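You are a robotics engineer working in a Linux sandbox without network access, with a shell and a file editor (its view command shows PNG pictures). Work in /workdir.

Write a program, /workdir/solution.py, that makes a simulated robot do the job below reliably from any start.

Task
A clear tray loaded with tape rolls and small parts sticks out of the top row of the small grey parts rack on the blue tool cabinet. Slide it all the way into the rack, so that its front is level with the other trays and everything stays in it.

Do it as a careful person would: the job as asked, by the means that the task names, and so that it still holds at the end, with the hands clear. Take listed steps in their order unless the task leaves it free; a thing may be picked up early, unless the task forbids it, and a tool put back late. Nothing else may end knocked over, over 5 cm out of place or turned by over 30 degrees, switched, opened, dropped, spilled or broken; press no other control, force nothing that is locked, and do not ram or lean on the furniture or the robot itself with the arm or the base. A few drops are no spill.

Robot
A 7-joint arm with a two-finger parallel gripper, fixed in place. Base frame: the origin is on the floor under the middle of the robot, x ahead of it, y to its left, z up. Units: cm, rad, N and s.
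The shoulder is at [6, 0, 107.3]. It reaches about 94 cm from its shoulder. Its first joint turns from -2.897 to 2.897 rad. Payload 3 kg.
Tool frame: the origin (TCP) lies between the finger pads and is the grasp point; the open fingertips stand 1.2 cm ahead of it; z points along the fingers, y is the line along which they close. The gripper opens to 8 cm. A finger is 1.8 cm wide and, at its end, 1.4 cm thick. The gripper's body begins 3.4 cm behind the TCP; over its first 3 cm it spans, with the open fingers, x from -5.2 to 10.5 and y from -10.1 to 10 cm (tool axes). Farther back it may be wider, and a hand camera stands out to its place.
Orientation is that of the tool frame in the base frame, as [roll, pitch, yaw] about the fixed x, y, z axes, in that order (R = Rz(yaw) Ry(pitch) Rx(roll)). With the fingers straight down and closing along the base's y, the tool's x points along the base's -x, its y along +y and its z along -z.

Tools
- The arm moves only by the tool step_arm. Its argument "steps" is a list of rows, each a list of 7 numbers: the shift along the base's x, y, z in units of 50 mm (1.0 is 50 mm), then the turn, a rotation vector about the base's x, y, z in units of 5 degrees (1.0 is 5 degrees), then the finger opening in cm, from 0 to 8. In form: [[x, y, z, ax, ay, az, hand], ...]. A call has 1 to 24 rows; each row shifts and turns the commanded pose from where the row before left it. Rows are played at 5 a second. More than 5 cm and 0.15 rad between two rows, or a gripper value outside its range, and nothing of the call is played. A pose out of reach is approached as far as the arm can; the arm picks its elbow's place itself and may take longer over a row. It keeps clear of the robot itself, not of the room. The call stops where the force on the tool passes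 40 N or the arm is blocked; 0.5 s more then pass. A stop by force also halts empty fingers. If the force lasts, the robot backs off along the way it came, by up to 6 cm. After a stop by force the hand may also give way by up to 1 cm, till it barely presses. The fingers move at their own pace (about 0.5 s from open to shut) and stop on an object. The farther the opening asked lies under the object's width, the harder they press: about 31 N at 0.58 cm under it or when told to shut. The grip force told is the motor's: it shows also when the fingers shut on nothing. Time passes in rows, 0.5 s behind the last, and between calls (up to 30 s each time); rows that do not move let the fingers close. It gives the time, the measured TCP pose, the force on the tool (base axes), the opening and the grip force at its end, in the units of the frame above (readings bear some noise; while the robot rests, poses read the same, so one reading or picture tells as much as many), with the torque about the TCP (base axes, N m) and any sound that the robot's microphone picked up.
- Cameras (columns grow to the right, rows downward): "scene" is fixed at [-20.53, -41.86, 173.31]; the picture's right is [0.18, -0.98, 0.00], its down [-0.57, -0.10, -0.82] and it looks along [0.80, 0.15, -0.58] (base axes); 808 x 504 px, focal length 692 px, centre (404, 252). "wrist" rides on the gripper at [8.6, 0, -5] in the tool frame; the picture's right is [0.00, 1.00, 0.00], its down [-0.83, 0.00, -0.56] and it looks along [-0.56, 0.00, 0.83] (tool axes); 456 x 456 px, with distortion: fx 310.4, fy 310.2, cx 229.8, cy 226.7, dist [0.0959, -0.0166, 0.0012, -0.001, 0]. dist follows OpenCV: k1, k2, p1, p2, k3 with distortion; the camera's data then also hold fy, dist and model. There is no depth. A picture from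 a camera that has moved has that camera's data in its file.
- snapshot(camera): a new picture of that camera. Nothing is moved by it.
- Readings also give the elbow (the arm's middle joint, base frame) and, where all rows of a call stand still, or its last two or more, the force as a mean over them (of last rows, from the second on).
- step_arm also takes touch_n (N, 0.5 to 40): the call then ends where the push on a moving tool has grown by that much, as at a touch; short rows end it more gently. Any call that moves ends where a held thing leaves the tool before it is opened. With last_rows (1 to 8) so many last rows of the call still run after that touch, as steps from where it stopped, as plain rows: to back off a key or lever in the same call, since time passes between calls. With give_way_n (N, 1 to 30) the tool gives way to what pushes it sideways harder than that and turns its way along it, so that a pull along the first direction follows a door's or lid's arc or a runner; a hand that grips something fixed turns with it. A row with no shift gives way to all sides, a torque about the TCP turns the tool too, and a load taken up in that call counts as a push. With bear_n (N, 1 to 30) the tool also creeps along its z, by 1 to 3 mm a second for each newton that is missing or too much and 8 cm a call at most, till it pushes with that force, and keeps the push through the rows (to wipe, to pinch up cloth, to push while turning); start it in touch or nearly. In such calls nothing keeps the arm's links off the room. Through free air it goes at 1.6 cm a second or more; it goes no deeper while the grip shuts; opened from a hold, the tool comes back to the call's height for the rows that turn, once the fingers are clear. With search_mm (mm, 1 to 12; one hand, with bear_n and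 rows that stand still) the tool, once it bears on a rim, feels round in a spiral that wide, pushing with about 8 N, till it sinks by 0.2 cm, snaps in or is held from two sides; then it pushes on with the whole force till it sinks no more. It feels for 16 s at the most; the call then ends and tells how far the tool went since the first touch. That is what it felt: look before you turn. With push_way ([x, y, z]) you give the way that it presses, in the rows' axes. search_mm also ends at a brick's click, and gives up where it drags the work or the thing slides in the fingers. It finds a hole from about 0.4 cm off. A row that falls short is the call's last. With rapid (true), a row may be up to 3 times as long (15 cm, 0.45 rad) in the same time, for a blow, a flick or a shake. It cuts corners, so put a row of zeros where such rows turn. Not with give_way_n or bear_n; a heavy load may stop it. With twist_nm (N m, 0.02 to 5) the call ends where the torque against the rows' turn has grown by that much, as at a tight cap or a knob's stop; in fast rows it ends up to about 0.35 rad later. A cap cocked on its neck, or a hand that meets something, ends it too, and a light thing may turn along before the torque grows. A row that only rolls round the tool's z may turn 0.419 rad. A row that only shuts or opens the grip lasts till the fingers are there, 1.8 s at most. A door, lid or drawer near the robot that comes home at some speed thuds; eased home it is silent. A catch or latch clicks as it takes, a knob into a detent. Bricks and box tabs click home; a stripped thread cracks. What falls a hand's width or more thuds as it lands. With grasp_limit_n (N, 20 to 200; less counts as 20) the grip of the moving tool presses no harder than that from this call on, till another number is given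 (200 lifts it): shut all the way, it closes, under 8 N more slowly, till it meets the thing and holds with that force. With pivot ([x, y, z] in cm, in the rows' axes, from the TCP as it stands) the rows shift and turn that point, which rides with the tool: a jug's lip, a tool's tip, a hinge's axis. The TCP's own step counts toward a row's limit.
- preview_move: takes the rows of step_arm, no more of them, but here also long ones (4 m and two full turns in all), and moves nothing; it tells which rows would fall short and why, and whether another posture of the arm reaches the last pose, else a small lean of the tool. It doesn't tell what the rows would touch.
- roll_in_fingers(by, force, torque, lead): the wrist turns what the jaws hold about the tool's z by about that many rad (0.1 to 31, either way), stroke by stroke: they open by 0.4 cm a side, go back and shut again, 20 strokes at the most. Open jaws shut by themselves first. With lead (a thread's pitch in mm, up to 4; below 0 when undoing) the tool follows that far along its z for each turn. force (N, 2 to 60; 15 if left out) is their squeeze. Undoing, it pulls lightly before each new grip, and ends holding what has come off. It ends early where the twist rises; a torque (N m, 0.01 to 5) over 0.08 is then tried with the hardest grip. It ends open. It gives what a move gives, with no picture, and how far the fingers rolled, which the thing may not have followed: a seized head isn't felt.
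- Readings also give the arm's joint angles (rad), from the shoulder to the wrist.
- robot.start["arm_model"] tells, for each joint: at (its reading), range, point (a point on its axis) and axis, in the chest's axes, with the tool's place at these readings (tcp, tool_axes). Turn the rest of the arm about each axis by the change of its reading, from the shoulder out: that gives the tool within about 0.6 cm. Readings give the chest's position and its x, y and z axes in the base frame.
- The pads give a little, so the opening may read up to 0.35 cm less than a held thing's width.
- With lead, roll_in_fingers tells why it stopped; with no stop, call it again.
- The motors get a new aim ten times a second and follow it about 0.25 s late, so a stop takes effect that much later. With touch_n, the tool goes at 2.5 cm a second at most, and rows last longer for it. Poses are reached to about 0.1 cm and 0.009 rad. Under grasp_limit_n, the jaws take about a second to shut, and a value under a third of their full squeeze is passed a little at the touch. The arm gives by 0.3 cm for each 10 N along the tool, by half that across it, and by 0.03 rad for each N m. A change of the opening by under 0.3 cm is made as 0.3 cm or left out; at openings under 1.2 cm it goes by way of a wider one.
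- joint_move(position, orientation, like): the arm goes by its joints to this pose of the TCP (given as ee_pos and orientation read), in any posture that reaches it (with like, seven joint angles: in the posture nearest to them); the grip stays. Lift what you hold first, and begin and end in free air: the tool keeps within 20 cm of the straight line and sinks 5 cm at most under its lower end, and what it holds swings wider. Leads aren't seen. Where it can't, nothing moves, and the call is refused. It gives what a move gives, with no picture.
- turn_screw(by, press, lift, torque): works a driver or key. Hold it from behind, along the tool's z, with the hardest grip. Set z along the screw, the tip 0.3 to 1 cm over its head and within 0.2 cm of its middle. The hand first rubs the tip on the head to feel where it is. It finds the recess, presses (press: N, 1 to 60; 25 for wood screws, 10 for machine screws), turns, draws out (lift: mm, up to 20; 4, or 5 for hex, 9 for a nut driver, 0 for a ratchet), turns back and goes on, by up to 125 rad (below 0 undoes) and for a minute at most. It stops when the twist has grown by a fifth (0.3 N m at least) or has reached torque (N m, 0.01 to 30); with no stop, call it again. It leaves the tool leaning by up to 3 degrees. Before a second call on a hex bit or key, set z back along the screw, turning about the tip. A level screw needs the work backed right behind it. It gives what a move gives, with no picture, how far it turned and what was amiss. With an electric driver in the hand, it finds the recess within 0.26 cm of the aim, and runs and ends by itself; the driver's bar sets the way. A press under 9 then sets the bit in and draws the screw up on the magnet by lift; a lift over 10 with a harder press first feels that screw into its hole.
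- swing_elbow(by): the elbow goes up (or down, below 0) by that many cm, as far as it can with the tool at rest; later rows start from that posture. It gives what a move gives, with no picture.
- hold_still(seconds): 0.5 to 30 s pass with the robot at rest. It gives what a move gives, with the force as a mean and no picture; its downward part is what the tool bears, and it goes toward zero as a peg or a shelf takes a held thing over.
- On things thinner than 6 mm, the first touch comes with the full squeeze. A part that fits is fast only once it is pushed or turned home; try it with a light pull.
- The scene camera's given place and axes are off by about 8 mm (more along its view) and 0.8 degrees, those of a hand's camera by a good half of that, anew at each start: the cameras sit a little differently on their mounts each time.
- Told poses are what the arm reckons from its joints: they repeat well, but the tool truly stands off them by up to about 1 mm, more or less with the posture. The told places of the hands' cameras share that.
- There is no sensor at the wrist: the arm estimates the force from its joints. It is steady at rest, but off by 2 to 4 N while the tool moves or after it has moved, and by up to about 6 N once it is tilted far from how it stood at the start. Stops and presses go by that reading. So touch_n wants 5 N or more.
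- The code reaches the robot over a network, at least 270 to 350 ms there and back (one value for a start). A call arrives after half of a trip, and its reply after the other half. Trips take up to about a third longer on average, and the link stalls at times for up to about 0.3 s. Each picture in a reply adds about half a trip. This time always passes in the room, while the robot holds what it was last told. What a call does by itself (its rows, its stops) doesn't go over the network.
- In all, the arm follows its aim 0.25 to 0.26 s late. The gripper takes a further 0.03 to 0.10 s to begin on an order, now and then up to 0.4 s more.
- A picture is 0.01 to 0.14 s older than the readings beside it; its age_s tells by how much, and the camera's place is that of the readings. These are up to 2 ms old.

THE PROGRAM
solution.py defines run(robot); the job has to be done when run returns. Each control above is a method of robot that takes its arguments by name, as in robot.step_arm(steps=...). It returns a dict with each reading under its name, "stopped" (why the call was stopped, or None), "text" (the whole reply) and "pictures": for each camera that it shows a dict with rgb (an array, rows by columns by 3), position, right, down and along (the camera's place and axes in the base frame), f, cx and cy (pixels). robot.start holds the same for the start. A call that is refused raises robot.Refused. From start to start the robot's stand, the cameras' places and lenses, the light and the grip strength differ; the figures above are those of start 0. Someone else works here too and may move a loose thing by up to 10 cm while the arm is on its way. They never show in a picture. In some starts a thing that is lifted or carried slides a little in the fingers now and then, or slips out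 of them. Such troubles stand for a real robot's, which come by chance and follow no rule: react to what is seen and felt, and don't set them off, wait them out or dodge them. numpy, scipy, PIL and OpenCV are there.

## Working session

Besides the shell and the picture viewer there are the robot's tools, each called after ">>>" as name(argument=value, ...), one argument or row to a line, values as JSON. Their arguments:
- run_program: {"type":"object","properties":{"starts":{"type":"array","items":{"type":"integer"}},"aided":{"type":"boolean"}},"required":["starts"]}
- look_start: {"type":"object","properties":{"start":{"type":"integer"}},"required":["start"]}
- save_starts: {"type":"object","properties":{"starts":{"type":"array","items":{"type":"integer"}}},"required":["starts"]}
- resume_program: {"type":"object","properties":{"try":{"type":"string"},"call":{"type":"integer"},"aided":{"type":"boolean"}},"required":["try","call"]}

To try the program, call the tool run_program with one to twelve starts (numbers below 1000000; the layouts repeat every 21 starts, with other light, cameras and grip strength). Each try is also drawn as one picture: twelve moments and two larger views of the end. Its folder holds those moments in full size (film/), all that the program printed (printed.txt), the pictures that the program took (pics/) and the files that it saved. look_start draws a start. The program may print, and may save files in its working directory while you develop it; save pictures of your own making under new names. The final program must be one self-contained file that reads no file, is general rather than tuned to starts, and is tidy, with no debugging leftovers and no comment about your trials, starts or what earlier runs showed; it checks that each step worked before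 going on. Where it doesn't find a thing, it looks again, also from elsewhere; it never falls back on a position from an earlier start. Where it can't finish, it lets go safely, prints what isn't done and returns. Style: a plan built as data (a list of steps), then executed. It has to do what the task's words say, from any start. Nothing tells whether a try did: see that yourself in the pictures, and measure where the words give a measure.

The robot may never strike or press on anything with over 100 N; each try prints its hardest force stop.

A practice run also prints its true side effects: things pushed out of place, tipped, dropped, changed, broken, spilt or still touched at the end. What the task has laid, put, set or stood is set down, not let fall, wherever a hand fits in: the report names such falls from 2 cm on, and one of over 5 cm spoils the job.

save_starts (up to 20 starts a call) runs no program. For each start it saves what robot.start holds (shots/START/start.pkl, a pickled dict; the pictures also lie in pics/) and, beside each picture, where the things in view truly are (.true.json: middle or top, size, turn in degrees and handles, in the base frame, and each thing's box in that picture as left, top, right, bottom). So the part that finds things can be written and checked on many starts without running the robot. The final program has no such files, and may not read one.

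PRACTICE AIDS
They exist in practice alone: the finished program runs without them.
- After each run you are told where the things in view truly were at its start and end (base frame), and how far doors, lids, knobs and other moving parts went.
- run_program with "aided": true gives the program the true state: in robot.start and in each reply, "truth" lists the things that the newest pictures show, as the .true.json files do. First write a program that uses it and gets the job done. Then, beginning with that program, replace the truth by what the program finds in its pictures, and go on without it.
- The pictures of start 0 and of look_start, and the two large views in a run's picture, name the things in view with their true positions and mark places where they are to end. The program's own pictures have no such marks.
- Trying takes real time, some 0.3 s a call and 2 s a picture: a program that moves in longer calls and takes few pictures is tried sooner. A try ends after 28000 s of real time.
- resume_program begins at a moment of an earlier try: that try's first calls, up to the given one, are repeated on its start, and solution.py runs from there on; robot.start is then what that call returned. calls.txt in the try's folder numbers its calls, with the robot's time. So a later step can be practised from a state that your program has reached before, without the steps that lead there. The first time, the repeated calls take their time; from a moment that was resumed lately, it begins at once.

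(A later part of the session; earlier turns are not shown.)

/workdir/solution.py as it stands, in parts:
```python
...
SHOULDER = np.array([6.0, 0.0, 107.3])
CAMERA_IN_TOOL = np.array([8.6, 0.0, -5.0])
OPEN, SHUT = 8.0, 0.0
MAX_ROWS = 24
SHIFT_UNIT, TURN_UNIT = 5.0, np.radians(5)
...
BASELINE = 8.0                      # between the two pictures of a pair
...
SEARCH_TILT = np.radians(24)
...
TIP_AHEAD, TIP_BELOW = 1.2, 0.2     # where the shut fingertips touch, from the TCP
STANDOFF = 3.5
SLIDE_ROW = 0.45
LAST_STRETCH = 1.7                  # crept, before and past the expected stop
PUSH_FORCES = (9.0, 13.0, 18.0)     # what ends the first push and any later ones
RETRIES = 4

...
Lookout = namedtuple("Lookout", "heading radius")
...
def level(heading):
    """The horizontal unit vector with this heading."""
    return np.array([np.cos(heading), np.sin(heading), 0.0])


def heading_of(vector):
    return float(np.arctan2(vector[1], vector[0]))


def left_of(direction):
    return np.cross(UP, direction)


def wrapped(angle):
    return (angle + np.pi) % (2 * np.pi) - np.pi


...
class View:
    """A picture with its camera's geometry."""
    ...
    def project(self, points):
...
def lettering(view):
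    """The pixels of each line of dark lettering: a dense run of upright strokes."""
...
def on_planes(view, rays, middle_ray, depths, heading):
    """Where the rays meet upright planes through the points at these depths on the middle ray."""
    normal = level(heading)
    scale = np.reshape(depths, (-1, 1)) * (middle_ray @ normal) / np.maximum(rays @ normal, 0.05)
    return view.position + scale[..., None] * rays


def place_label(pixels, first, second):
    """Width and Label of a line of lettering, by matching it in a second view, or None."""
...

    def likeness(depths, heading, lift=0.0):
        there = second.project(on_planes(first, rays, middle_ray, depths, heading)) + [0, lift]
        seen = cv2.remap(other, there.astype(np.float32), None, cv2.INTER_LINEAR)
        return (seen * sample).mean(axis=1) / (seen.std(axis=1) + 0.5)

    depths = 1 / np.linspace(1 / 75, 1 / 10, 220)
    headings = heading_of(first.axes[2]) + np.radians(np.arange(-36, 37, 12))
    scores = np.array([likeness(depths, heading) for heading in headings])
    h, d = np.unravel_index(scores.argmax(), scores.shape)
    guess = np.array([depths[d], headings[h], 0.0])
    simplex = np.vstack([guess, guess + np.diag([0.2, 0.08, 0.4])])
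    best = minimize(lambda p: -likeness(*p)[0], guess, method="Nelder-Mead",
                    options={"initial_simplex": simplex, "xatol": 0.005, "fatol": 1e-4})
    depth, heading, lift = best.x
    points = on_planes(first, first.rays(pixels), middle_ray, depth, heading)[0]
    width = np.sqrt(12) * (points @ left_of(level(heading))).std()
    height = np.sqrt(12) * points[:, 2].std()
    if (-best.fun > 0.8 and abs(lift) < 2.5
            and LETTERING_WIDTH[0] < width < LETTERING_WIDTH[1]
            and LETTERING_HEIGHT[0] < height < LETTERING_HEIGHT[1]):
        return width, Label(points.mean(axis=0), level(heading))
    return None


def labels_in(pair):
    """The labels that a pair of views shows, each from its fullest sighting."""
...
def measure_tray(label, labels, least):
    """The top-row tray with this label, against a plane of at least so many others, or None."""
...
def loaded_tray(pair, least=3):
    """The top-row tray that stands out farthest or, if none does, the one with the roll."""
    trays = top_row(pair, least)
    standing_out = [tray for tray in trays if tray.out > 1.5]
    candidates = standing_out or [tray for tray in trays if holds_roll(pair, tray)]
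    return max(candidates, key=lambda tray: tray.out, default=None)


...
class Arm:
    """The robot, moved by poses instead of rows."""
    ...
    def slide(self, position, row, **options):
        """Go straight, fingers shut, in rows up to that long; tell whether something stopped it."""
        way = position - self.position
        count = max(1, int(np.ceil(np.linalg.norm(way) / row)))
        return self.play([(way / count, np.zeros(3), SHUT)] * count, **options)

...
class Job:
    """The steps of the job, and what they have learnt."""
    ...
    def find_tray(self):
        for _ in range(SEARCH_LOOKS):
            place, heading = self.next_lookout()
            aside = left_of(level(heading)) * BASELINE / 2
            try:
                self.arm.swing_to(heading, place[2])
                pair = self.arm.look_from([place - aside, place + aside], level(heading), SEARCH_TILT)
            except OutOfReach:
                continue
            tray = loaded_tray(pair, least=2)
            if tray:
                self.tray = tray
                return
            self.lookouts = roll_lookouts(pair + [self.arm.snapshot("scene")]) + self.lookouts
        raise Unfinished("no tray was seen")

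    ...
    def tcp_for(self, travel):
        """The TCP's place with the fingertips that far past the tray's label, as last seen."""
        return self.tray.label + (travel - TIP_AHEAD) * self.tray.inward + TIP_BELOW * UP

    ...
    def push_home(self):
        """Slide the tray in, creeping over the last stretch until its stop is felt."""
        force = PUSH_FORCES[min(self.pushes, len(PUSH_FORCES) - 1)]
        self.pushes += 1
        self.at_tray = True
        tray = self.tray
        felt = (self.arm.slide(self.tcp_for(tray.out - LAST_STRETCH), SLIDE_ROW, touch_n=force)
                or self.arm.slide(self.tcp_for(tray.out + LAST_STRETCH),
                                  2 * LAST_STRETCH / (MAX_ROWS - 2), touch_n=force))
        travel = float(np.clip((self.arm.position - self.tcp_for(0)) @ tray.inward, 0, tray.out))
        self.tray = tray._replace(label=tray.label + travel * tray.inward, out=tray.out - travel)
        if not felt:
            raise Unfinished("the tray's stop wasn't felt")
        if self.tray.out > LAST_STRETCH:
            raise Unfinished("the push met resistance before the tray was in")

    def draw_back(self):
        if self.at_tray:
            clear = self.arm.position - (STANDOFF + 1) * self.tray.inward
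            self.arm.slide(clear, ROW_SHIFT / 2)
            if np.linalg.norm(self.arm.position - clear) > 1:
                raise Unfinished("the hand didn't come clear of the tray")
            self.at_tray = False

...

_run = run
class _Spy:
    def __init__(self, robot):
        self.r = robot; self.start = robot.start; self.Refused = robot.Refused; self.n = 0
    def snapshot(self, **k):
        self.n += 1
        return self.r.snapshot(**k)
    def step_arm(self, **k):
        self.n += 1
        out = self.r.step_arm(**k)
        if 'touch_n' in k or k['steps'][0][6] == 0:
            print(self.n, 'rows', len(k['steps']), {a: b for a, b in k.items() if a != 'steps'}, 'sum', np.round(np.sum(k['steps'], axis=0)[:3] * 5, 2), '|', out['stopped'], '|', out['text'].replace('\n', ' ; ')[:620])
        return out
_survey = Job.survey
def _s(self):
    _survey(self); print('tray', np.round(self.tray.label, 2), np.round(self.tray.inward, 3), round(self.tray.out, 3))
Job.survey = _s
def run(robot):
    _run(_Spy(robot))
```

```bash
cd /workdir && cp dev/good.py solution.py && cat runs/008_start1010/printed.txt | cut -c1-330 | head -12; python3 - <<'E'
import json
for s in (0,1,2,5):
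    for t in json.load(open(f'shots/{s}/pics/000_scene.true.json'))['things']:
        if t['name'].startswith('top right'): print(s,t)
E
cat runs/007_start1010/pics/012_wrist.json; cat dev/t3.py
```

```text
Done: find the tray.
tray [ 45.38  43.   122.74] [0.703 0.711 0.   ] 12.011
Done: measure the tray.
10 rows 6 {} sum [ 3.19  1.92 -4.96] | None | time: 22.6 ; ee_pos: [42.04, 39.66, 122.96] ; orientation: [3.136, 0.779, -2.354] ; ft_force: [1.6, -2.4, 0.1] ; mean force: [1.46, -2.09, 0.48] ; wrist_torque: [0.05, 0.16, 0.25] ; finger_gap: 0.0 ; grasp_force: 14.4 ; joint angles: [0.403, -0.468, 0.417, 2.403, 0.367, 0.405, -0.215
Done: line up the fingertips.
11 rows 24 {'touch_n': 9.0} sum [ 7.54  7.6  -0.01] | None | time: 28.2 ; ee_pos: [49.53, 47.35, 122.96] ; orientation: [3.136, 0.779, -2.354] ; ft_force: [0.4, -2.8, 0.6] ; wrist_torque: [-0.14, 0.17, 0.24] ; finger_gap: 0.0 ; grasp_force: 15.1 ; joint angles: [0.248, -0.119, 0.569, 2.087, 0.089, 0.377, -0.021] ; elbow: [8.0, 5
12 rows 7 {'touch_n': 9.0} sum [ 2.2   2.22 -0.  ] | None | time: 30.4 ; ee_pos: [51.64, 49.6, 122.95] ; orientation: [3.134, 0.778, -2.354] ; ft_force: [1.3, -2.0, 1.0] ; wrist_torque: [-0.13, 0.09, 0.37] ; finger_gap: 0.0 ; grasp_force: 15.0 ; joint angles: [0.234, -0.009, 0.592, 1.979, -0.047, 0.391, 0.073] ; elbow: [11.3, 6.
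13 rows 23 {'touch_n': 9.0} sum [ 2.54  2.3  -0.01] | stopped in row 3: the force on the tool changed by as much as was asked; the commanded pose now lies on the row's line, as far along as the tool got | time: 31.8 ; ee_pos: [51.67, 49.6, 122.98] ; orientation: [3.134, 0.778, -2.354] ; ft_force: [1.2, -2.0, 1.1] ; wrist_torque:
Done: push the tray home.
14 rows 5 {} sum [-3.16 -3.2   0.  ] | None | time: 33.6 ; ee_pos: [48.57, 46.45, 122.98] ; orientation: [3.134, 0.78, -2.356] ; ft_force: [2.3, -1.1, 0.4] ; wrist_torque: [-0.09, 0.2, 0.3] ; finger_gap: 0.0 ; grasp_force: 14.6 ; joint angles: [0.264, -0.162, 0.552, 2.131, 0.143, 0.374, -0.058] ; elbow: [6.6, 4.59, 139.59] ; joi
Done: draw the hand back.
tray [ 53.88  51.46 122.73] [0.707 0.707 0.   ] 0.017
0 {'name': 'top right parts cabinet drawer', 'centre': [36.5, -46.3, 119.2], 'handles': [[30.6, -40.4, 121.1]], 'moves': 'slides', 'axis': [-0.71, 0.71, 0.0], 'now': 12.0, 'shut_open': [0.0, 12.5], 'box': [442, 285, 606, 448]}
1 {'name': 'top right parts cabinet drawer', 'centre': [11.9, 53.5, 119.2], 'handles': [[11.9, 45.2, 121.1]], 'moves': 'slides', 'axis': [0.0, -1.0, 0.0], 'now': 12.0, 'shut_open': [0.0, 12.5], 'box': [431, 259, 579, 413]}
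2 {'name': 'top right parts cabinet drawer', 'centre': [49.8, 47.1, 119.2], 'handles': [[43.9, 41.2, 121.1]], 'moves': 'slides', 'axis': [-0.71, -0.71, 0.0], 'now': 12.0, 'shut_open': [0.0, 12.5], 'box': [462, 288, 634, 445]}
5 {'name': 'top right parts cabinet drawer', 'centre': [32.9, -49.8, 119.2], 'handles': [[27.1, -43.9, 121.1]], 'moves': 'slides', 'axis': [-0.71, 0.71, 0.0], 'now': 12.0, 'shut_open': [0.0, 12.5], 'box': [213, 294, 360, 456]}
{"position": [32.18, 31.07, 126.52], "right": [-0.7074, 0.7068, -0.0029], "down": [0.2353, 0.2393, 0.942], "along": [0.6665, 0.6657, -0.3357], "f": 310.4, "cx": 229.8, "cy": 226.7, "fy": 310.2, "dist": [0.0959, -0.0166, 0.0012, -0.001, 0], "model": "radial", "age_s": 0.048}import sys; sys.path.insert(0,'.')
import pickle, numpy as np, cv2, time, solution as S
np.set_printoptions(precision=2,suppress=True,linewidth=200)
blur,gain,noise=map(float,sys.argv[1:4])
rng=np.random.default_rng(0)
def deg(p):
    p=dict(p); im=p['rgb'].astype(np.float32)
    if blur: im=cv2.GaussianBlur(im,(0,0),blur)
    p['rgb']=np.clip(im*gain+rng.normal(0,1,im.shape)*noise,0,255).astype(np.uint8); return p
for s in (0,2,5,7,10,12,13,16,17,20):
    L=dict(pickle.load(open(f'runs/004_start{s}/log.pkl','rb')))
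    t=[t for t in L['start']['truth'] if t['name'].startswith('top right')][0]
    a=np.array(t['axis']);a/=np.linalg.norm(a); l=np.cross(S.UP,-a); h0=np.array(t['handles'][0])-12*a
    for n in ('far','near','mid','end'):
        pair=[S.View(deg(L[f'pic_{n}_{k}']['pictures']['wrist'])) for k in 'ab']
        now=[t['now'] for t in L[f'pic_{n}_a']['truth'] if t['name'].startswith('top right')]
        now=now[0] if now else np.nan
        t0=time.time(); lab=S.labels_in(pair); t0=time.time()-t0
        S_l=S.labels_in; S.labels_in=lambda p: lab
        T=S.loaded_tray(pair,2 if n=="far" else 3); S.labels_in=S_l
        if T is None: print(s,n,len(lab),'NONE'); continue
        p=T.label
        print(s,n,len(lab),'%.1fs'%t0,'label err',np.array([(p-h0)@a-now,(p-h0)@l,p[2]]),'head %.1f'%np.degrees(S.heading_of(T.inward)-S.heading_of(-a)),'out %.2f true %.2f err %.2f'%(T.out,now,T.out-now),S.holds_roll(pair,T),T.side)
```

View /workdir/runs/007_start1010/pics/012_wrist.png

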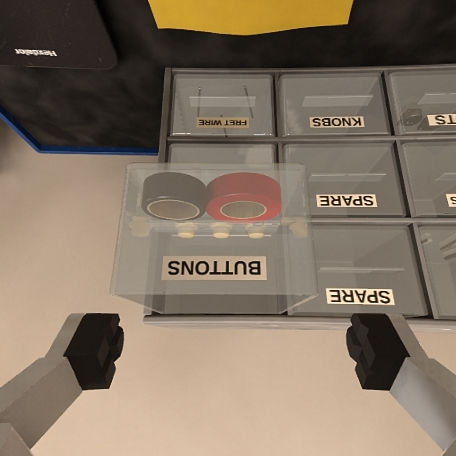

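```bash
cd /workdir && cat > dev/t5.py <<'E'
import sys; sys.path.insert(0,'.')
import pickle, numpy as np, cv2, glob, json, re, solution as S
np.set_printoptions(precision=2,suppress=True,linewidth=200)
def load(f):
    d=json.load(open(f[:-4]+'.json')); d['rgb']=cv2.imread(f)[...,::-1].copy(); return S.View(d)
def truth(s):
    s%=21
    s=2 if s==20 else s
    t=[t for t in json.load(open(f'shots/{s}/pics/000_scene.true.json'))['things'] if t['name'].startswith('top right')][0]
    a=np.array(t['axis']);a/=np.linalg.norm(a); return np.array(t['handles'][0]),a
for r in sorted(sum([glob.glob(f'runs/{p}_*') for p in sys.argv[1:]],[])):
    s=int(re.search(r'start(\d+)',r).group(1)); h,a=truth(s); l=np.cross(S.UP,-a)
    fs=sorted(glob.glob(r+'/pics/*_wrist.png'))[1:]
    out=[]
    for i in range(0,len(fs)-1,2):
        pair=[load(f) for f in fs[i:i+2]]
        T=S.loaded_tray(pair,2 if i==0 else 3)
        if T is None: out.append('NONE(%d)'%len(S.labels_in(pair))); continue
        o=12 if T.out>6 else 0
        p=T.label-(h-(12-o)*a)
        out.append('%s h%.1f o%.2f'%(np.array([-p@a,p@l,T.label[2]]),np.degrees(S.wrapped(S.heading_of(T.inward)-S.heading_of(-a))),T.out))
    print(s,*out,sep=' | ')
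E
python3 dev/t5.py 005 007; for a in "0 1 0"; do python3 dev/t3.py $a | grep near; done
```

```text
13 | [  0.39  -0.02 124.02] h0.0 o12.03 | [  0.18  -0.25 123.93] h0.1 o12.00 | [  0.23  -0.2  123.93] h-0.4 o0.00
15 | [  1.21   0.68 122.92] h1.0 o11.96 | [  1.24   0.52 123.07] h0.8 o11.98 | [  1.14   0.55 123.09] h0.8 o0.00
3 | [  0.59   0.31 123.73] h-0.0 o12.01 | [  0.45   0.15 123.71] h-0.1 o11.98 | [  0.32   0.31 123.68] h-0.1 o0.03
4 | [  1.24  -0.21 122.78] h-0.2 o11.98 | [  1.36  -0.11 122.93] h-0.2 o12.06 | [  1.36  -0.19 122.89] h-0.5 o0.01
7 | [  0.72  -0.29 122.99] h0.4 o12.02 | [  0.89  -0.38 123.11] h0.6 o12.02 | [  0.8   -0.36 123.1 ] h0.2 o0.01
8 | [  1.19   0.71 123.12] h0.2 o12.02 | [  1.16   0.02 123.17] h0.2 o12.07 | [  1.07   0.07 123.19] h0.0 o0.04
1008 | [  0.36   0.33 123.87] h0.0 o12.03 | [  0.2    0.2  123.75] h0.1 o12.02 | [  0.2    0.15 123.72] h-0.1 o0.01
1009 | [  1.19  -0.18 123.28] h-0.6 o12.01 | [  1.27  -0.22 123.38] h-0.3 o12.14 | [  1.21  -0.16 123.37] h-0.2 o0.07
1010 | [  2.13   0.1  122.36] h0.2 o12.07 | [  2.32   0.19 122.73] h0.2 o12.02 | [  2.23   0.21 122.72] h0.2 o0.06 | [  2.32   0.14 122.72] h0.1 o0.04
1011 | [  0.58   0.52 123.39] h0.1 o12.00 | [  0.56   0.16 123.37] h-0.2 o12.01 | [  0.55   0.38 123.36] h-0.0 o0.03
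1012 | [  0.3    0.67 123.7 ] h1.1 o12.15 | [  0.28   0.5  123.64] h0.6 o12.09 | [  0.28   0.54 123.58] h0.2 o0.07
1013 | [  0.38   0.54 123.88] h1.1 o12.01 | [  0.27   0.14 123.74] h1.1 o12.02 | [  0.26   0.37 123.73] h1.1 o-0.01
1014 | [  0.86   0.2  123.45] h0.6 o12.05 | [  0.86   0.02 123.54] h0.6 o12.07 | [  0.87   0.04 123.45] h0.4 o0.04
1015 | [  0.83  -0.11 123.55] h0.8 o12.15 | [  0.87  -0.13 123.63] h0.4 o12.06 | [  0.97  -0.11 123.71] h0.2 o-0.03
1016 | [  0.62   0.75 123.42] h0.4 o12.03 | NONE(6) | [  0.43   0.45 123.57] h0.3 o12.11 | [  0.48   0.53 123.45] h-0.2 o-0.01
1017 | [ -0.11   0.17 123.69] h1.9 o12.67 | [ -0.06  -0.36 123.58] h-0.0 o12.03 | [ -0.14  -0.28 123.57] h-0.1 o-0.01
1018 | [  0.56   0.18 123.7 ] h-0.6 o11.89 | [  0.53  -0.06 123.62] h0.2 o12.10 | [  0.53   0.   123.64] h-0.2 o0.01
1019 | [  0.93  -0.25 123.42] h0.5 o12.06 | [  0.85  -0.36 123.54] h-0.3 o11.98 | [  1.05  -0.35 123.46] h-0.0 o0.01
0 near 7 2.5s label err [ -0.83  -0.26 123.34] head -0.8 out 11.94 true 12.00 err -0.06 True 1
2 near 6 2.0s label err [ -1.06   0.42 123.53] head 0.5 out 12.05 true 12.00 err 0.05 True 1
5 near 8 2.7s label err [ -0.5  -0.4 123.7] head -0.3 out 11.94 true 12.00 err -0.06 True 1
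7 near 8 2.1s label err [ -0.78  -0.38 123.15] head 0.4 out 12.01 true 12.00 err 0.01 True 1
10 near 6 2.0s label err [  0.25  -0.27 124.03] head 0.8 out 12.05 true 12.00 err 0.05 True 1
12 near 7 2.1s label err [ -0.35  -0.65 123.53] head -0.8 out 11.97 true 12.00 err -0.03 True 1
13 near 6 1.6s label err [ -0.26  -0.25 123.96] head -0.2 out 12.04 true 12.00 err 0.04 True 1
16 near 6 2.2s label err [ -0.75   0.2  123.55] head -0.4 out 12.06 true 12.00 err 0.06 True 1
17 near 5 1.3s label err [ -0.35   0.03 123.69] head -0.7 out 11.96 true 12.00 err -0.04 True 1
20 near 8 1.7s label err [ -0.66  -0.19 123.49] head -0.4 out 12.02 true 12.00 err 0.02 True 1
```

```bash
cd /workdir && cat > dev/t6.py <<'E'
import sys; sys.path.insert(0,'.')
import numpy as np, cv2, glob, json, solution as S
np.set_printoptions(precision=2,suppress=True,linewidth=200)
def load(f):
    d=json.load(open(f[:-4]+'.json')); d['rgb']=cv2.imread(f)[...,::-1].copy(); return S.View(d)
fs=sorted(glob.glob(sys.argv[1]+'/pics/*_wrist.png'))[1:]
i=int(sys.argv[2]); pair=[load(f) for f in fs[2*i:2*i+2]]
ims=[]
for a,b in (pair,pair[::-1]):
    im=cv2.resize(a.rgb[...,::-1],None,fx=1.6,fy=1.6)
    for px in S.lettering(a):
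        r=S.place_label(px,a,b)
        lo,hi=(px.min(0)*1.6).astype(int),(px.max(0)*1.6).astype(int)
        cv2.rectangle(im,tuple(map(int,lo)),tuple(map(int,hi)),(0,255,0) if r else (0,0,255),1)
        print(px.mean(0),None if r is None else (round(r[0],2),r[1].middle,round(np.degrees(S.heading_of(r[1].inward)),1)))
    ims.append(im); print()
labs=S.labels_in(pair)
for l in labs: print(l.middle,S.measure_tray(l,labs,3))
cv2.imwrite('dev/a.png',np.hstack(ims))
E
python3 dev/t6.py runs/007_start1016 1
```

```text
[425.38  78.48] None
[373.18 115.89] None
[258.93 118.8 ] (np.float64(5.27), array([ 45.27, -43.3 , 103.87]), np.float64(-44.6))
[148.  119.5] (np.float64(5.06), array([ 36.24, -52.28, 104.06]), np.float64(-45.7))
[387.77 193.  ] None
[264.82 195.64] (np.float64(4.81), array([ 45.52, -43.11, 113.62]), np.float64(-45.7))
[196.  222.5] None
[ 69.94 261.8 ] None
[199.5 268.5] None
[200.1  278.01] None
[409.76 287.56] None
[269.45 288.23] (np.float64(4.96), array([ 45.59, -43.13, 123.36]), np.float64(-45.1))

[160.57  72.91] (np.float64(1.65), array([ 31.31, -57.42,  97.37]), np.float64(-72.2))
[442.43 113.99] (np.float64(2.84), array([ 54.02, -34.49, 103.6 ]), np.float64(-44.3))
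[329.55 116.84] (np.float64(5.23), array([ 45.23, -43.28, 103.71]), np.float64(-44.7))
[218.75 118.51] (np.float64(5.01), array([ 36.23, -52.28, 103.92]), np.float64(-46.2))
[341.21 194.18] (np.float64(4.7), array([ 45.46, -43.11, 113.48]), np.float64(-45.3))
[448.59 190.97] None
[210.89 257.22] None
[354.28 287.4 ] (np.float64(4.94), array([ 45.52, -43.11, 123.2 ]), np.float64(-45.2))

[ 45.27 -43.3  103.87] None
[ 36.24 -52.28 104.06] None
[ 45.59 -43.13 123.36] None
[ 45.52 -43.11 113.62] None
[ 54.02 -34.49 103.6 ] None
[ 31.31 -57.42  97.37] None
```

View /workdir/dev/a.png

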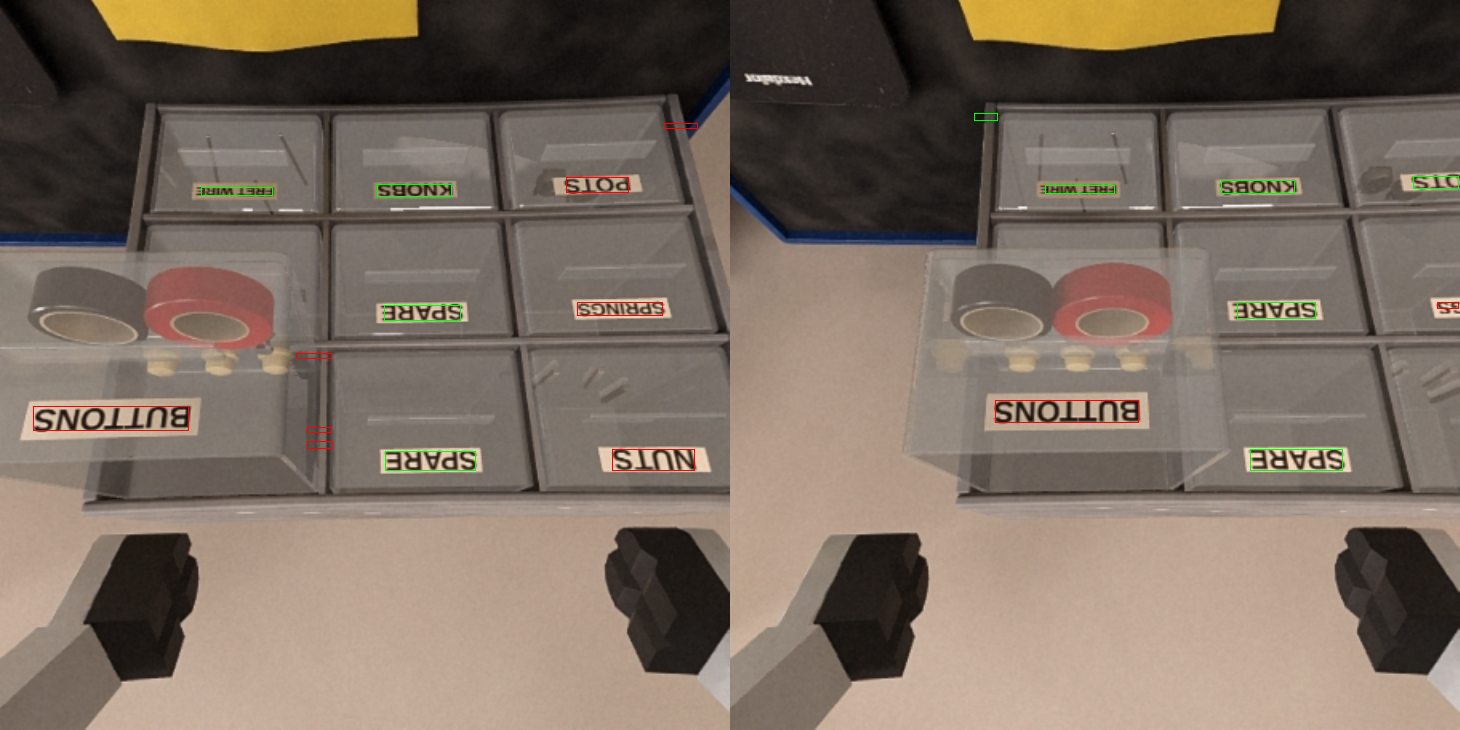

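```bash
cd /workdir && sed 's/    if (-best.fun > 0.8 and abs(lift) < 2.5/    LOG.append((pixels.mean(0), -best.fun, scores.max(), depth, lift, width, height))\n    if (-best.fun > 0.8 and abs(lift) < 2.5/; s/^RETRIES = 4/RETRIES = 4\nLOG = []/' solution.py > dev/sdbg.py && cat > dev/t7.py <<'E'
import sys; sys.path.insert(0,'dev')
import numpy as np, cv2, glob, json, sdbg as S
np.set_printoptions(precision=2,suppress=True,linewidth=200)
def load(f):
    d=json.load(open(f[:-4]+'.json')); d['rgb']=cv2.imread(f)[...,::-1].copy(); return S.View(d)
for r in sorted(glob.glob('runs/00[57]_*')):
    fs=sorted(glob.glob(r+'/pics/*_wrist.png'))[1:]
    pair=[load(f) for f in fs[2:4]]; S.LOG.clear(); S.labels_in(pair)
    print(r,*['(s%.2f c%.2f d%.0f l%.1f r%.3f)'%(x[1],x[2],x[3],x[4],x[4]/(310*8/x[3])) for x in sorted(S.LOG,key=lambda x:x[3]) if x[5]>4 and x[1]>0.7][:5])
E
python3 dev/t7.py
```

```text
runs/005_start13 (s0.90 c0.83 d18 l0.7 r0.005) (s0.90 c0.81 d18 l-0.7 r-0.005) (s0.95 c0.90 d30 l0.4 r0.004) (s0.95 c0.89 d30 l-0.4 r-0.005) (s0.93 c0.90 d33 l0.4 r0.005)
runs/005_start15 (s0.87 c0.85 d18 l-0.2 r-0.001) (s0.88 c0.86 d19 l0.1 r0.001) (s0.96 c0.94 d30 l-0.2 r-0.002) (s0.96 c0.96 d30 l0.1 r0.002) (s0.94 c0.92 d33 l-0.0 r-0.001)
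runs/005_start3 (s0.88 c0.85 d18 l0.5 r0.003) (s0.88 c0.86 d18 l-0.4 r-0.003) (s0.95 c0.87 d30 l0.5 r0.006) (s0.95 c0.87 d30 l-0.5 r-0.006) (s0.94 c0.92 d33 l-0.2 r-0.003)
runs/005_start4 (s0.94 c0.66 d19 l-1.5 r-0.011) (s0.94 c0.69 d19 l1.5 r0.011) (s0.96 c0.74 d30 l-1.0 r-0.012) (s0.95 c0.69 d30 l1.0 r0.012) (s0.94 c0.78 d33 l-0.8 r-0.010)
runs/005_start7 (s0.93 c0.90 d19 l-0.5 r-0.004) (s0.92 c0.89 d19 l0.5 r0.004) (s0.96 c0.94 d30 l-0.2 r-0.003) (s0.96 c0.94 d30 l0.2 r0.002) (s0.96 c0.88 d33 l-0.4 r-0.005)
runs/005_start8 (s0.93 c0.90 d18 l0.1 r0.001) (s0.94 c0.94 d18 l-0.1 r-0.001) (s0.97 c0.96 d30 l0.0 r0.000) (s0.97 c0.97 d30 l-0.0 r-0.000) (s0.92 c0.88 d33 l-0.2 r-0.003)
runs/007_start1008 (s0.94 c0.86 d18 l-0.7 r-0.005) (s0.95 c0.84 d18 l0.8 r0.006) (s0.93 c0.82 d30 l-0.5 r-0.007) (s0.92 c0.82 d30 l0.6 r0.007) (s0.94 c0.90 d33 l0.3 r0.005)
runs/007_start1009 (s0.95 c0.74 d19 l-1.3 r-0.009) (s0.95 c0.72 d19 l1.3 r0.010) (s0.97 c0.77 d30 l0.9 r0.010) (s0.97 c0.75 d30 l-0.9 r-0.010) (s0.94 c0.78 d33 l0.7 r0.009)
runs/007_start1010 (s0.90 c0.90 d18 l0.1 r0.001) (s0.90 c0.88 d18 l-0.0 r-0.000) (s0.97 c0.94 d29 l0.1 r0.001) (s0.97 c0.92 d29 l-0.0 r-0.000) (s0.96 c0.95 d33 l0.2 r0.002)
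runs/007_start1011 (s0.90 c0.79 d18 l-1.0 r-0.008) (s0.90 c0.79 d18 l1.0 r0.008) (s0.96 c0.86 d30 l-0.6 r-0.008) (s0.96 c0.88 d30 l0.6 r0.007) (s0.93 c0.86 d33 l0.4 r0.005)
runs/007_start1012 (s0.93 c0.69 d18 l1.4 r0.011) (s0.93 c0.69 d19 l-1.4 r-0.011) (s0.97 c0.77 d30 l0.9 r0.010) (s0.97 c0.78 d30 l-0.8 r-0.010) (s0.97 c0.77 d33 l0.8 r0.010)
runs/007_start1013 (s0.93 c0.91 d18 l0.3 r0.002) (s0.93 c0.91 d18 l-0.3 r-0.002) (s0.96 c0.94 d30 l-0.0 r-0.001) (s0.95 c0.95 d30 l-0.0 r-0.000) (s0.95 c0.93 d33 l-0.3 r-0.004)
runs/007_start1014 (s0.90 c0.80 d18 l0.9 r0.007) (s0.90 c0.78 d18 l-0.9 r-0.006) (s0.94 c0.88 d30 l-0.5 r-0.005) (s0.95 c0.89 d30 l0.5 r0.006) (s0.96 c0.84 d33 l-0.6 r-0.008)
runs/007_start1015 (s0.94 c0.57 d18 l1.8 r0.013) (s0.94 c0.56 d19 l-1.7 r-0.013) (s0.97 c0.68 d30 l1.0 r0.012) (s0.97 c0.66 d30 l-1.0 r-0.012) (s0.96 c0.67 d33 l1.0 r0.013)
runs/007_start1016 (s0.96 c0.34 d18 l2.7 r0.020) (s0.96 c0.35 d18 l-2.6 r-0.019) (s0.98 c0.44 d30 l1.6 r0.020) (s0.97 c0.46 d30 l-1.7 r-0.020) (s0.95 c0.51 d33 l-1.4 r-0.019)
runs/007_start1017 (s0.95 c0.87 d19 l-0.4 r-0.003) (s0.95 c0.89 d19 l0.4 r0.003) (s0.96 c0.91 d30 l-0.3 r-0.004) (s0.96 c0.88 d30 l0.3 r0.004) (s0.95 c0.85 d34 l-0.2 r-0.003)
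runs/007_start1018 (s0.92 c0.54 d18 l1.9 r0.014) (s0.92 c0.53 d19 l-1.9 r-0.014) (s0.95 c0.65 d30 l1.1 r0.014) (s0.94 c0.61 d30 l-1.2 r-0.014) (s0.94 c0.70 d33 l1.0 r0.014)
runs/007_start1019 (s0.88 c0.82 d18 l0.7 r0.005) (s0.88 c0.83 d18 l-0.6 r-0.004) (s0.94 c0.89 d30 l0.5 r0.005) (s0.95 c0.91 d30 l-0.4 r-0.005) (s0.95 c0.91 d33 l0.3 r0.004)
```

```bash
cd /workdir && cp dev/good.py dev/good_v2.py && python3 - <<'E'
s=open('solution.py').read()
def rep(a,b):
    global s
    assert s.count(a)==1,a
    s=s.replace(a,b)
rep('''    def likeness(depths, heading, lift=0.0):
        there = second.project(on_planes(first, rays, middle_ray, depths, heading)) + [0, lift]
        seen = cv2.remap(other, there.astype(np.float32), None, cv2.INTER_LINEAR)
        return (seen * sample).mean(axis=1) / (seen.std(axis=1) + 0.5)

    depths = 1 / np.linspace(1 / 75, 1 / 10, 220)
    headings = heading_of(first.axes[2]) + np.radians(np.arange(-36, 37, 12))
    scores = np.array([likeness(depths, heading) for heading in headings])
    h, d = np.unravel_index(scores.argmax(), scores.shape)
    guess = np.array([depths[d], headings[h], 0.0])
    simplex = np.vstack([guess, guess + np.diag([0.2, 0.08, 0.4])])
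    best = minimize(lambda p: -likeness(*p)[0], guess, method="Nelder-Mead",
                    options={"initial_simplex": simplex, "xatol": 0.005, "fatol": 1e-4})
    depth, heading, lift = best.x
''','''    def likeness(depths, heading, twists):
        there = second.project(on_planes(first, rays, middle_ray, depths, heading))
        u, v = there[..., 0], there[..., 1]
        # A camera that sits twisted on its mount sees things rise as they shift sideways.
        seen = np.array([cv2.remap(other, np.float32(u), np.float32(v + twist * (u - patch[:, 0])),
                                   cv2.INTER_LINEAR) for twist in np.atleast_1d(twists)])
        return (seen * sample).mean(axis=2) / (seen.std(axis=2) + 0.5)

    depths = 1 / np.linspace(1 / 75, 1 / 10, 220)
    headings = heading_of(first.axes[2]) + np.radians(np.arange(-36, 37, 12))
    twists = np.array([-0.4, 0.0, 0.4]) * MOUNT_TWIST
    scores = np.array([likeness(depths, heading, twists) for heading in headings])
    h, t, d = np.unravel_index(scores.argmax(), scores.shape)
    guess = np.array([depths[d], headings[h], twists[t]])
    simplex = np.vstack([guess, guess + np.diag([0.2, 0.08, 0.005])])
    best = minimize(lambda p: -likeness(*p).item(), guess, method="Nelder-Mead",
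                    options={"initial_simplex": simplex, "xatol": 0.005, "fatol": 1e-4})
    depth, heading, twist = best.x
''')
rep("abs(lift) < 2.5","abs(twist) < MOUNT_TWIST")
rep('''CAMERA_IN_TOOL = np.array([8.6, 0.0, -5.0])
''','''CAMERA_IN_TOOL = np.array([8.6, 0.0, -5.0])
MOUNT_SHIFT, MOUNT_TWIST = 3.0, 0.045   # the most that the camera may be off, along and about its view
''')
rep('''STANDOFF = 3.5
SLIDE_ROW = 0.45
LAST_STRETCH = 1.7                  # crept, before and past the expected stop
''','''STANDOFF = MOUNT_SHIFT + 1.5
SLIDE_ROW, CREEP_ROW = 0.45, 0.2
''')
rep('''        """Slide the tray in, creeping over the last stretch until its stop is felt."""''',
    '''        """Slide the tray in, creeping wherever its stop may be, until that is felt."""''')
rep('''        felt = (self.arm.slide(self.tcp_for(tray.out - LAST_STRETCH), SLIDE_ROW, touch_n=force)
                or self.arm.slide(self.tcp_for(tray.out + LAST_STRETCH),
                                  2 * LAST_STRETCH / (MAX_ROWS - 2), touch_n=force))
''','''        felt = (self.arm.slide(self.tcp_for(tray.out - MOUNT_SHIFT), SLIDE_ROW, touch_n=force)
                or self.arm.slide(self.tcp_for(tray.out + MOUNT_SHIFT), CREEP_ROW, touch_n=force))
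''')
rep("if self.tray.out > LAST_STRETCH:","if self.tray.out > MOUNT_SHIFT:")
rep("clear = self.arm.position - (STANDOFF + 1) * self.tray.inward","clear = self.arm.position - STANDOFF * self.tray.inward")
open('solution.py','w').write(s)
E
grep -n LAST_STRETCH solution.py; awk 'length>100' solution.py; time python3 dev/t5.py 005 007; cat dev/sum.py; for a in "0 1 0" "0.8 0.6 4" "1.0 1.3 6"; do (python3 dev/t3.py $a > "dev/o_${a// /_}" &) ; done; sleep 200; for f in dev/o_*; do echo $f; python3 dev/sum.py < $f; done
```

```text
MOUNT_SHIFT, MOUNT_TWIST = 3.0, 0.045   # the most that the camera may be off, along and about its view
                pair = self.arm.look_from([place - aside, place + aside], level(heading), SEARCH_TILT)
13 | [  0.38  -0.02 124.02] h0.1 o12.04 | [  0.18  -0.25 123.93] h0.1 o11.99 | [  0.23  -0.2  123.93] h-0.4 o-0.00
15 | [  1.22   0.68 122.92] h1.0 o11.95 | [  1.24   0.52 123.07] h0.8 o11.99 | [  1.14   0.55 123.09] h0.8 o-0.01
3 | [  0.6    0.31 123.73] h-0.0 o12.00 | [  0.45   0.15 123.71] h-0.1 o11.98 | [  0.32   0.31 123.68] h-0.1 o0.04
4 | [  1.23  -0.21 122.78] h-0.2 o11.98 | [  1.36  -0.11 122.93] h-0.2 o12.06 | [  1.36  -0.19 122.89] h-0.5 o0.01
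7 | [  0.71  -0.29 122.99] h0.5 o12.04 | [  0.89  -0.38 123.11] h0.5 o12.02 | [  0.8   -0.36 123.1 ] h0.2 o0.01
8 | [  1.19   0.71 123.12] h-1.3 o11.70 | [  1.16   0.02 123.17] h0.2 o12.08 | [  1.07   0.07 123.19] h0.0 o0.04
1008 | [  0.36   0.33 123.87] h0.0 o12.03 | [  0.2    0.2  123.75] h0.1 o12.03 | [  0.21   0.15 123.72] h-0.1 o0.00
1009 | [  1.2   -0.18 123.28] h-0.5 o12.03 | [  1.27  -0.22 123.38] h-0.2 o12.14 | [  1.2   -0.15 123.37] h-0.2 o0.07
1010 | [  2.13   0.1  122.37] h0.1 o12.06 | [  2.32   0.19 122.74] h0.2 o12.03 | [  2.23   0.21 122.72] h0.2 o0.07 | [  2.32   0.14 122.72] h0.1 o0.04
1011 | [  0.59   0.52 123.39] h0.2 o12.00 | [  0.56   0.16 123.37] h-0.1 o12.03 | [  0.55   0.38 123.36] h0.0 o0.03
1012 | [  0.3    0.67 123.7 ] h1.1 o12.13 | [  0.28   0.5  123.64] h0.5 o12.09 | [  0.28   0.54 123.58] h0.2 o0.07
1013 | [  0.38   0.54 123.88] h1.1 o12.02 | [  0.27   0.14 123.74] h1.1 o12.02 | [  0.26   0.37 123.73] h1.1 o-0.01
1014 | [  0.86   0.2  123.45] h0.5 o12.04 | [  0.86   0.02 123.54] h0.6 o12.08 | [  0.89   0.04 123.52] h0.4 o0.02
1015 | [  0.83  -0.11 123.55] h0.6 o12.13 | [  0.87  -0.13 123.63] h0.4 o12.05 | [  0.97  -0.1  123.71] h0.2 o-0.02
1016 | [  0.62   0.75 123.42] h0.4 o12.03 | [  0.43   0.63 123.42] h0.2 o12.13 | [  0.43   0.45 123.57] h0.4 o12.14 | [  0.48   0.53 123.45] h-0.2 o-0.01
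1017 | [ -0.12   0.18 123.7 ] h1.8 o12.66 | [ -0.07  -0.36 123.58] h-0.0 o12.04 | [ -0.14  -0.28 123.57] h-0.1 o-0.01
1018 | [  0.56   0.18 123.7 ] h-0.7 o11.86 | [  0.53  -0.06 123.62] h0.2 o12.09 | [  0.54   0.   123.64] h-0.2 o-0.00
1019 | [  0.93  -0.25 123.42] h0.6 o12.06 | [  0.86  -0.42 123.57] h-0.3 o11.96 | [  1.05  -0.35 123.46] h-0.1 o0.01
import sys,re
L=sys.stdin.read().splitlines()
print('NONE:',[l for l in L if 'NONE' in l and not l.startswith(('7 far','13 far'))])
for n in ('far','near','mid','end'):
    e=[abs(float(re.search(r'err (\S+) (True|False)',l).group(1))) for l in L if f' {n} ' in l and 'NONE' not in l]
    print('  ',n,len(e),'max err',max(e),'no roll',sum('False' in l for l in L if f' {n} ' in l),'min labels',min(int(l.split()[2]) for l in L if f' {n} ' in l and 'NONE' not in l))
dev/o_0.8_0.6_4
NONE: ['2 far 2 NONE', '17 far 2 NONE']
   far 6 max err 0.39 no roll 0 min labels 3
   near 10 max err 0.06 no roll 0 min labels 4
   mid 10 max err 0.05 no roll 0 min labels 4
   end 10 max err 0.12 no roll 0 min labels 5
dev/o_0_1_0
NONE: []
   far 8 max err 0.65 no roll 0 min labels 4
   near 10 max err 0.07 no roll 0 min labels 5
   mid 10 max err 0.05 no roll 0 min labels 5
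   end 10 max err 0.05 no roll 0 min labels 6
dev/o_1.0_1.3_6
NONE: ['2 far 2 NONE', '12 far 3 NONE', '17 far 1 NONE', '17 mid 3 NONE', '17 end 2 NONE', '20 far 1 NONE']
   far 4 max err 0.53 no roll 0 min labels 4
   near 10 max err 0.08 no roll 0 min labels 4
   mid 9 max err 0.05 no roll 0 min labels 5
   end 9 max err 0.06 no roll 0 min labels 4
real	2m35.606s
user	2m9.021s
sys	0m34.125s
```

```bash
cd /workdir && python3 - <<'E'
s=open('solution.py').read()
def rep(a,b):
    global s
    assert s.count(a)==1,a
    s=s.replace(a,b)
rep('''MOUNT_SHIFT, MOUNT_TWIST = 3.0, 0.045   # the most that the camera may be off, along and about its view
''','''MOUNT_SHIFT = 3.0                   # the most that the camera may be off along its view
MOUNT_TWIST = 0.045                 # and about it
''')
rep('''            aside = left_of(level(heading)) * BASELINE / 2
''','''            ahead = level(heading)
            aside = left_of(ahead) * BASELINE / 2
''')
rep("[place - aside, place + aside], level(heading), SEARCH_TILT)","[place - aside, place + aside], ahead, SEARCH_TILT)")
open('solution.py','w').write(s)
open('dev/good.py','w').write(s)
import pickle
faults={21:'near',22:'far',506:'near',25:'nohint',500:'nohint',503:'nohint',28:'wrong',501:'wrong',42:'stop',49:'far'}
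key={tuple(round(v,1) for v in pickle.load(open(f'shots/{k}/start.pkl','rb'))['ee_pos'][:2]):f for k,f in faults.items()}
s+='''

_run = run
def run(robot):
    faults = %r
    here = np.array(robot.start['ee_pos'][:2])
    fault = faults[min(faults, key=lambda k: np.linalg.norm(here - k))]
    print('FAULT', fault)
    g = globals()
    if fault in ('near', 'far'):
        init = View.__init__
        def shifted(self, picture):
            init(self, picture)
            self.position = self.position + self.axes[2] * (2.2 if fault == 'far' else -2.2)
        View.__init__ = shifted
    if fault == 'nohint':
        g['roll_lookouts'] = lambda views: []
    if fault == 'wrong':
        real = g['roll_lookouts']; n = [0]
        def wrong(views):
            n[0] += 1
            r = real(views)
            return [Lookout(r[0].heading - np.sign(r[0].heading) * 0.9, 30.0)] if n[0] == 1 else r
        g['roll_lookouts'] = wrong
    if fault == 'stop':
        slide = Arm.slide; n = [0]
        def early(self, position, row, **options):
            n[0] += 1
            if n[0] == 1:
                slide(self, (position + 2 * self.position) / 3 + (position - self.position) / 3, row, **options)
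                return True
            return slide(self, position, row, **options)
        Arm.slide = early
    survey = Job.survey
    def spy(self):
        survey(self); print('tray', np.round(self.tray.label, 2), round(self.tray.out, 2), 'looks', len(self.tried))
    Job.survey = spy
    _run(robot)
''' % key
open('solution.py','w').write(s)
E
awk 'length>100' dev/good.py; python3 -c "import ast;ast.parse(open('solution.py').read())"
```

```text
(no output)
```

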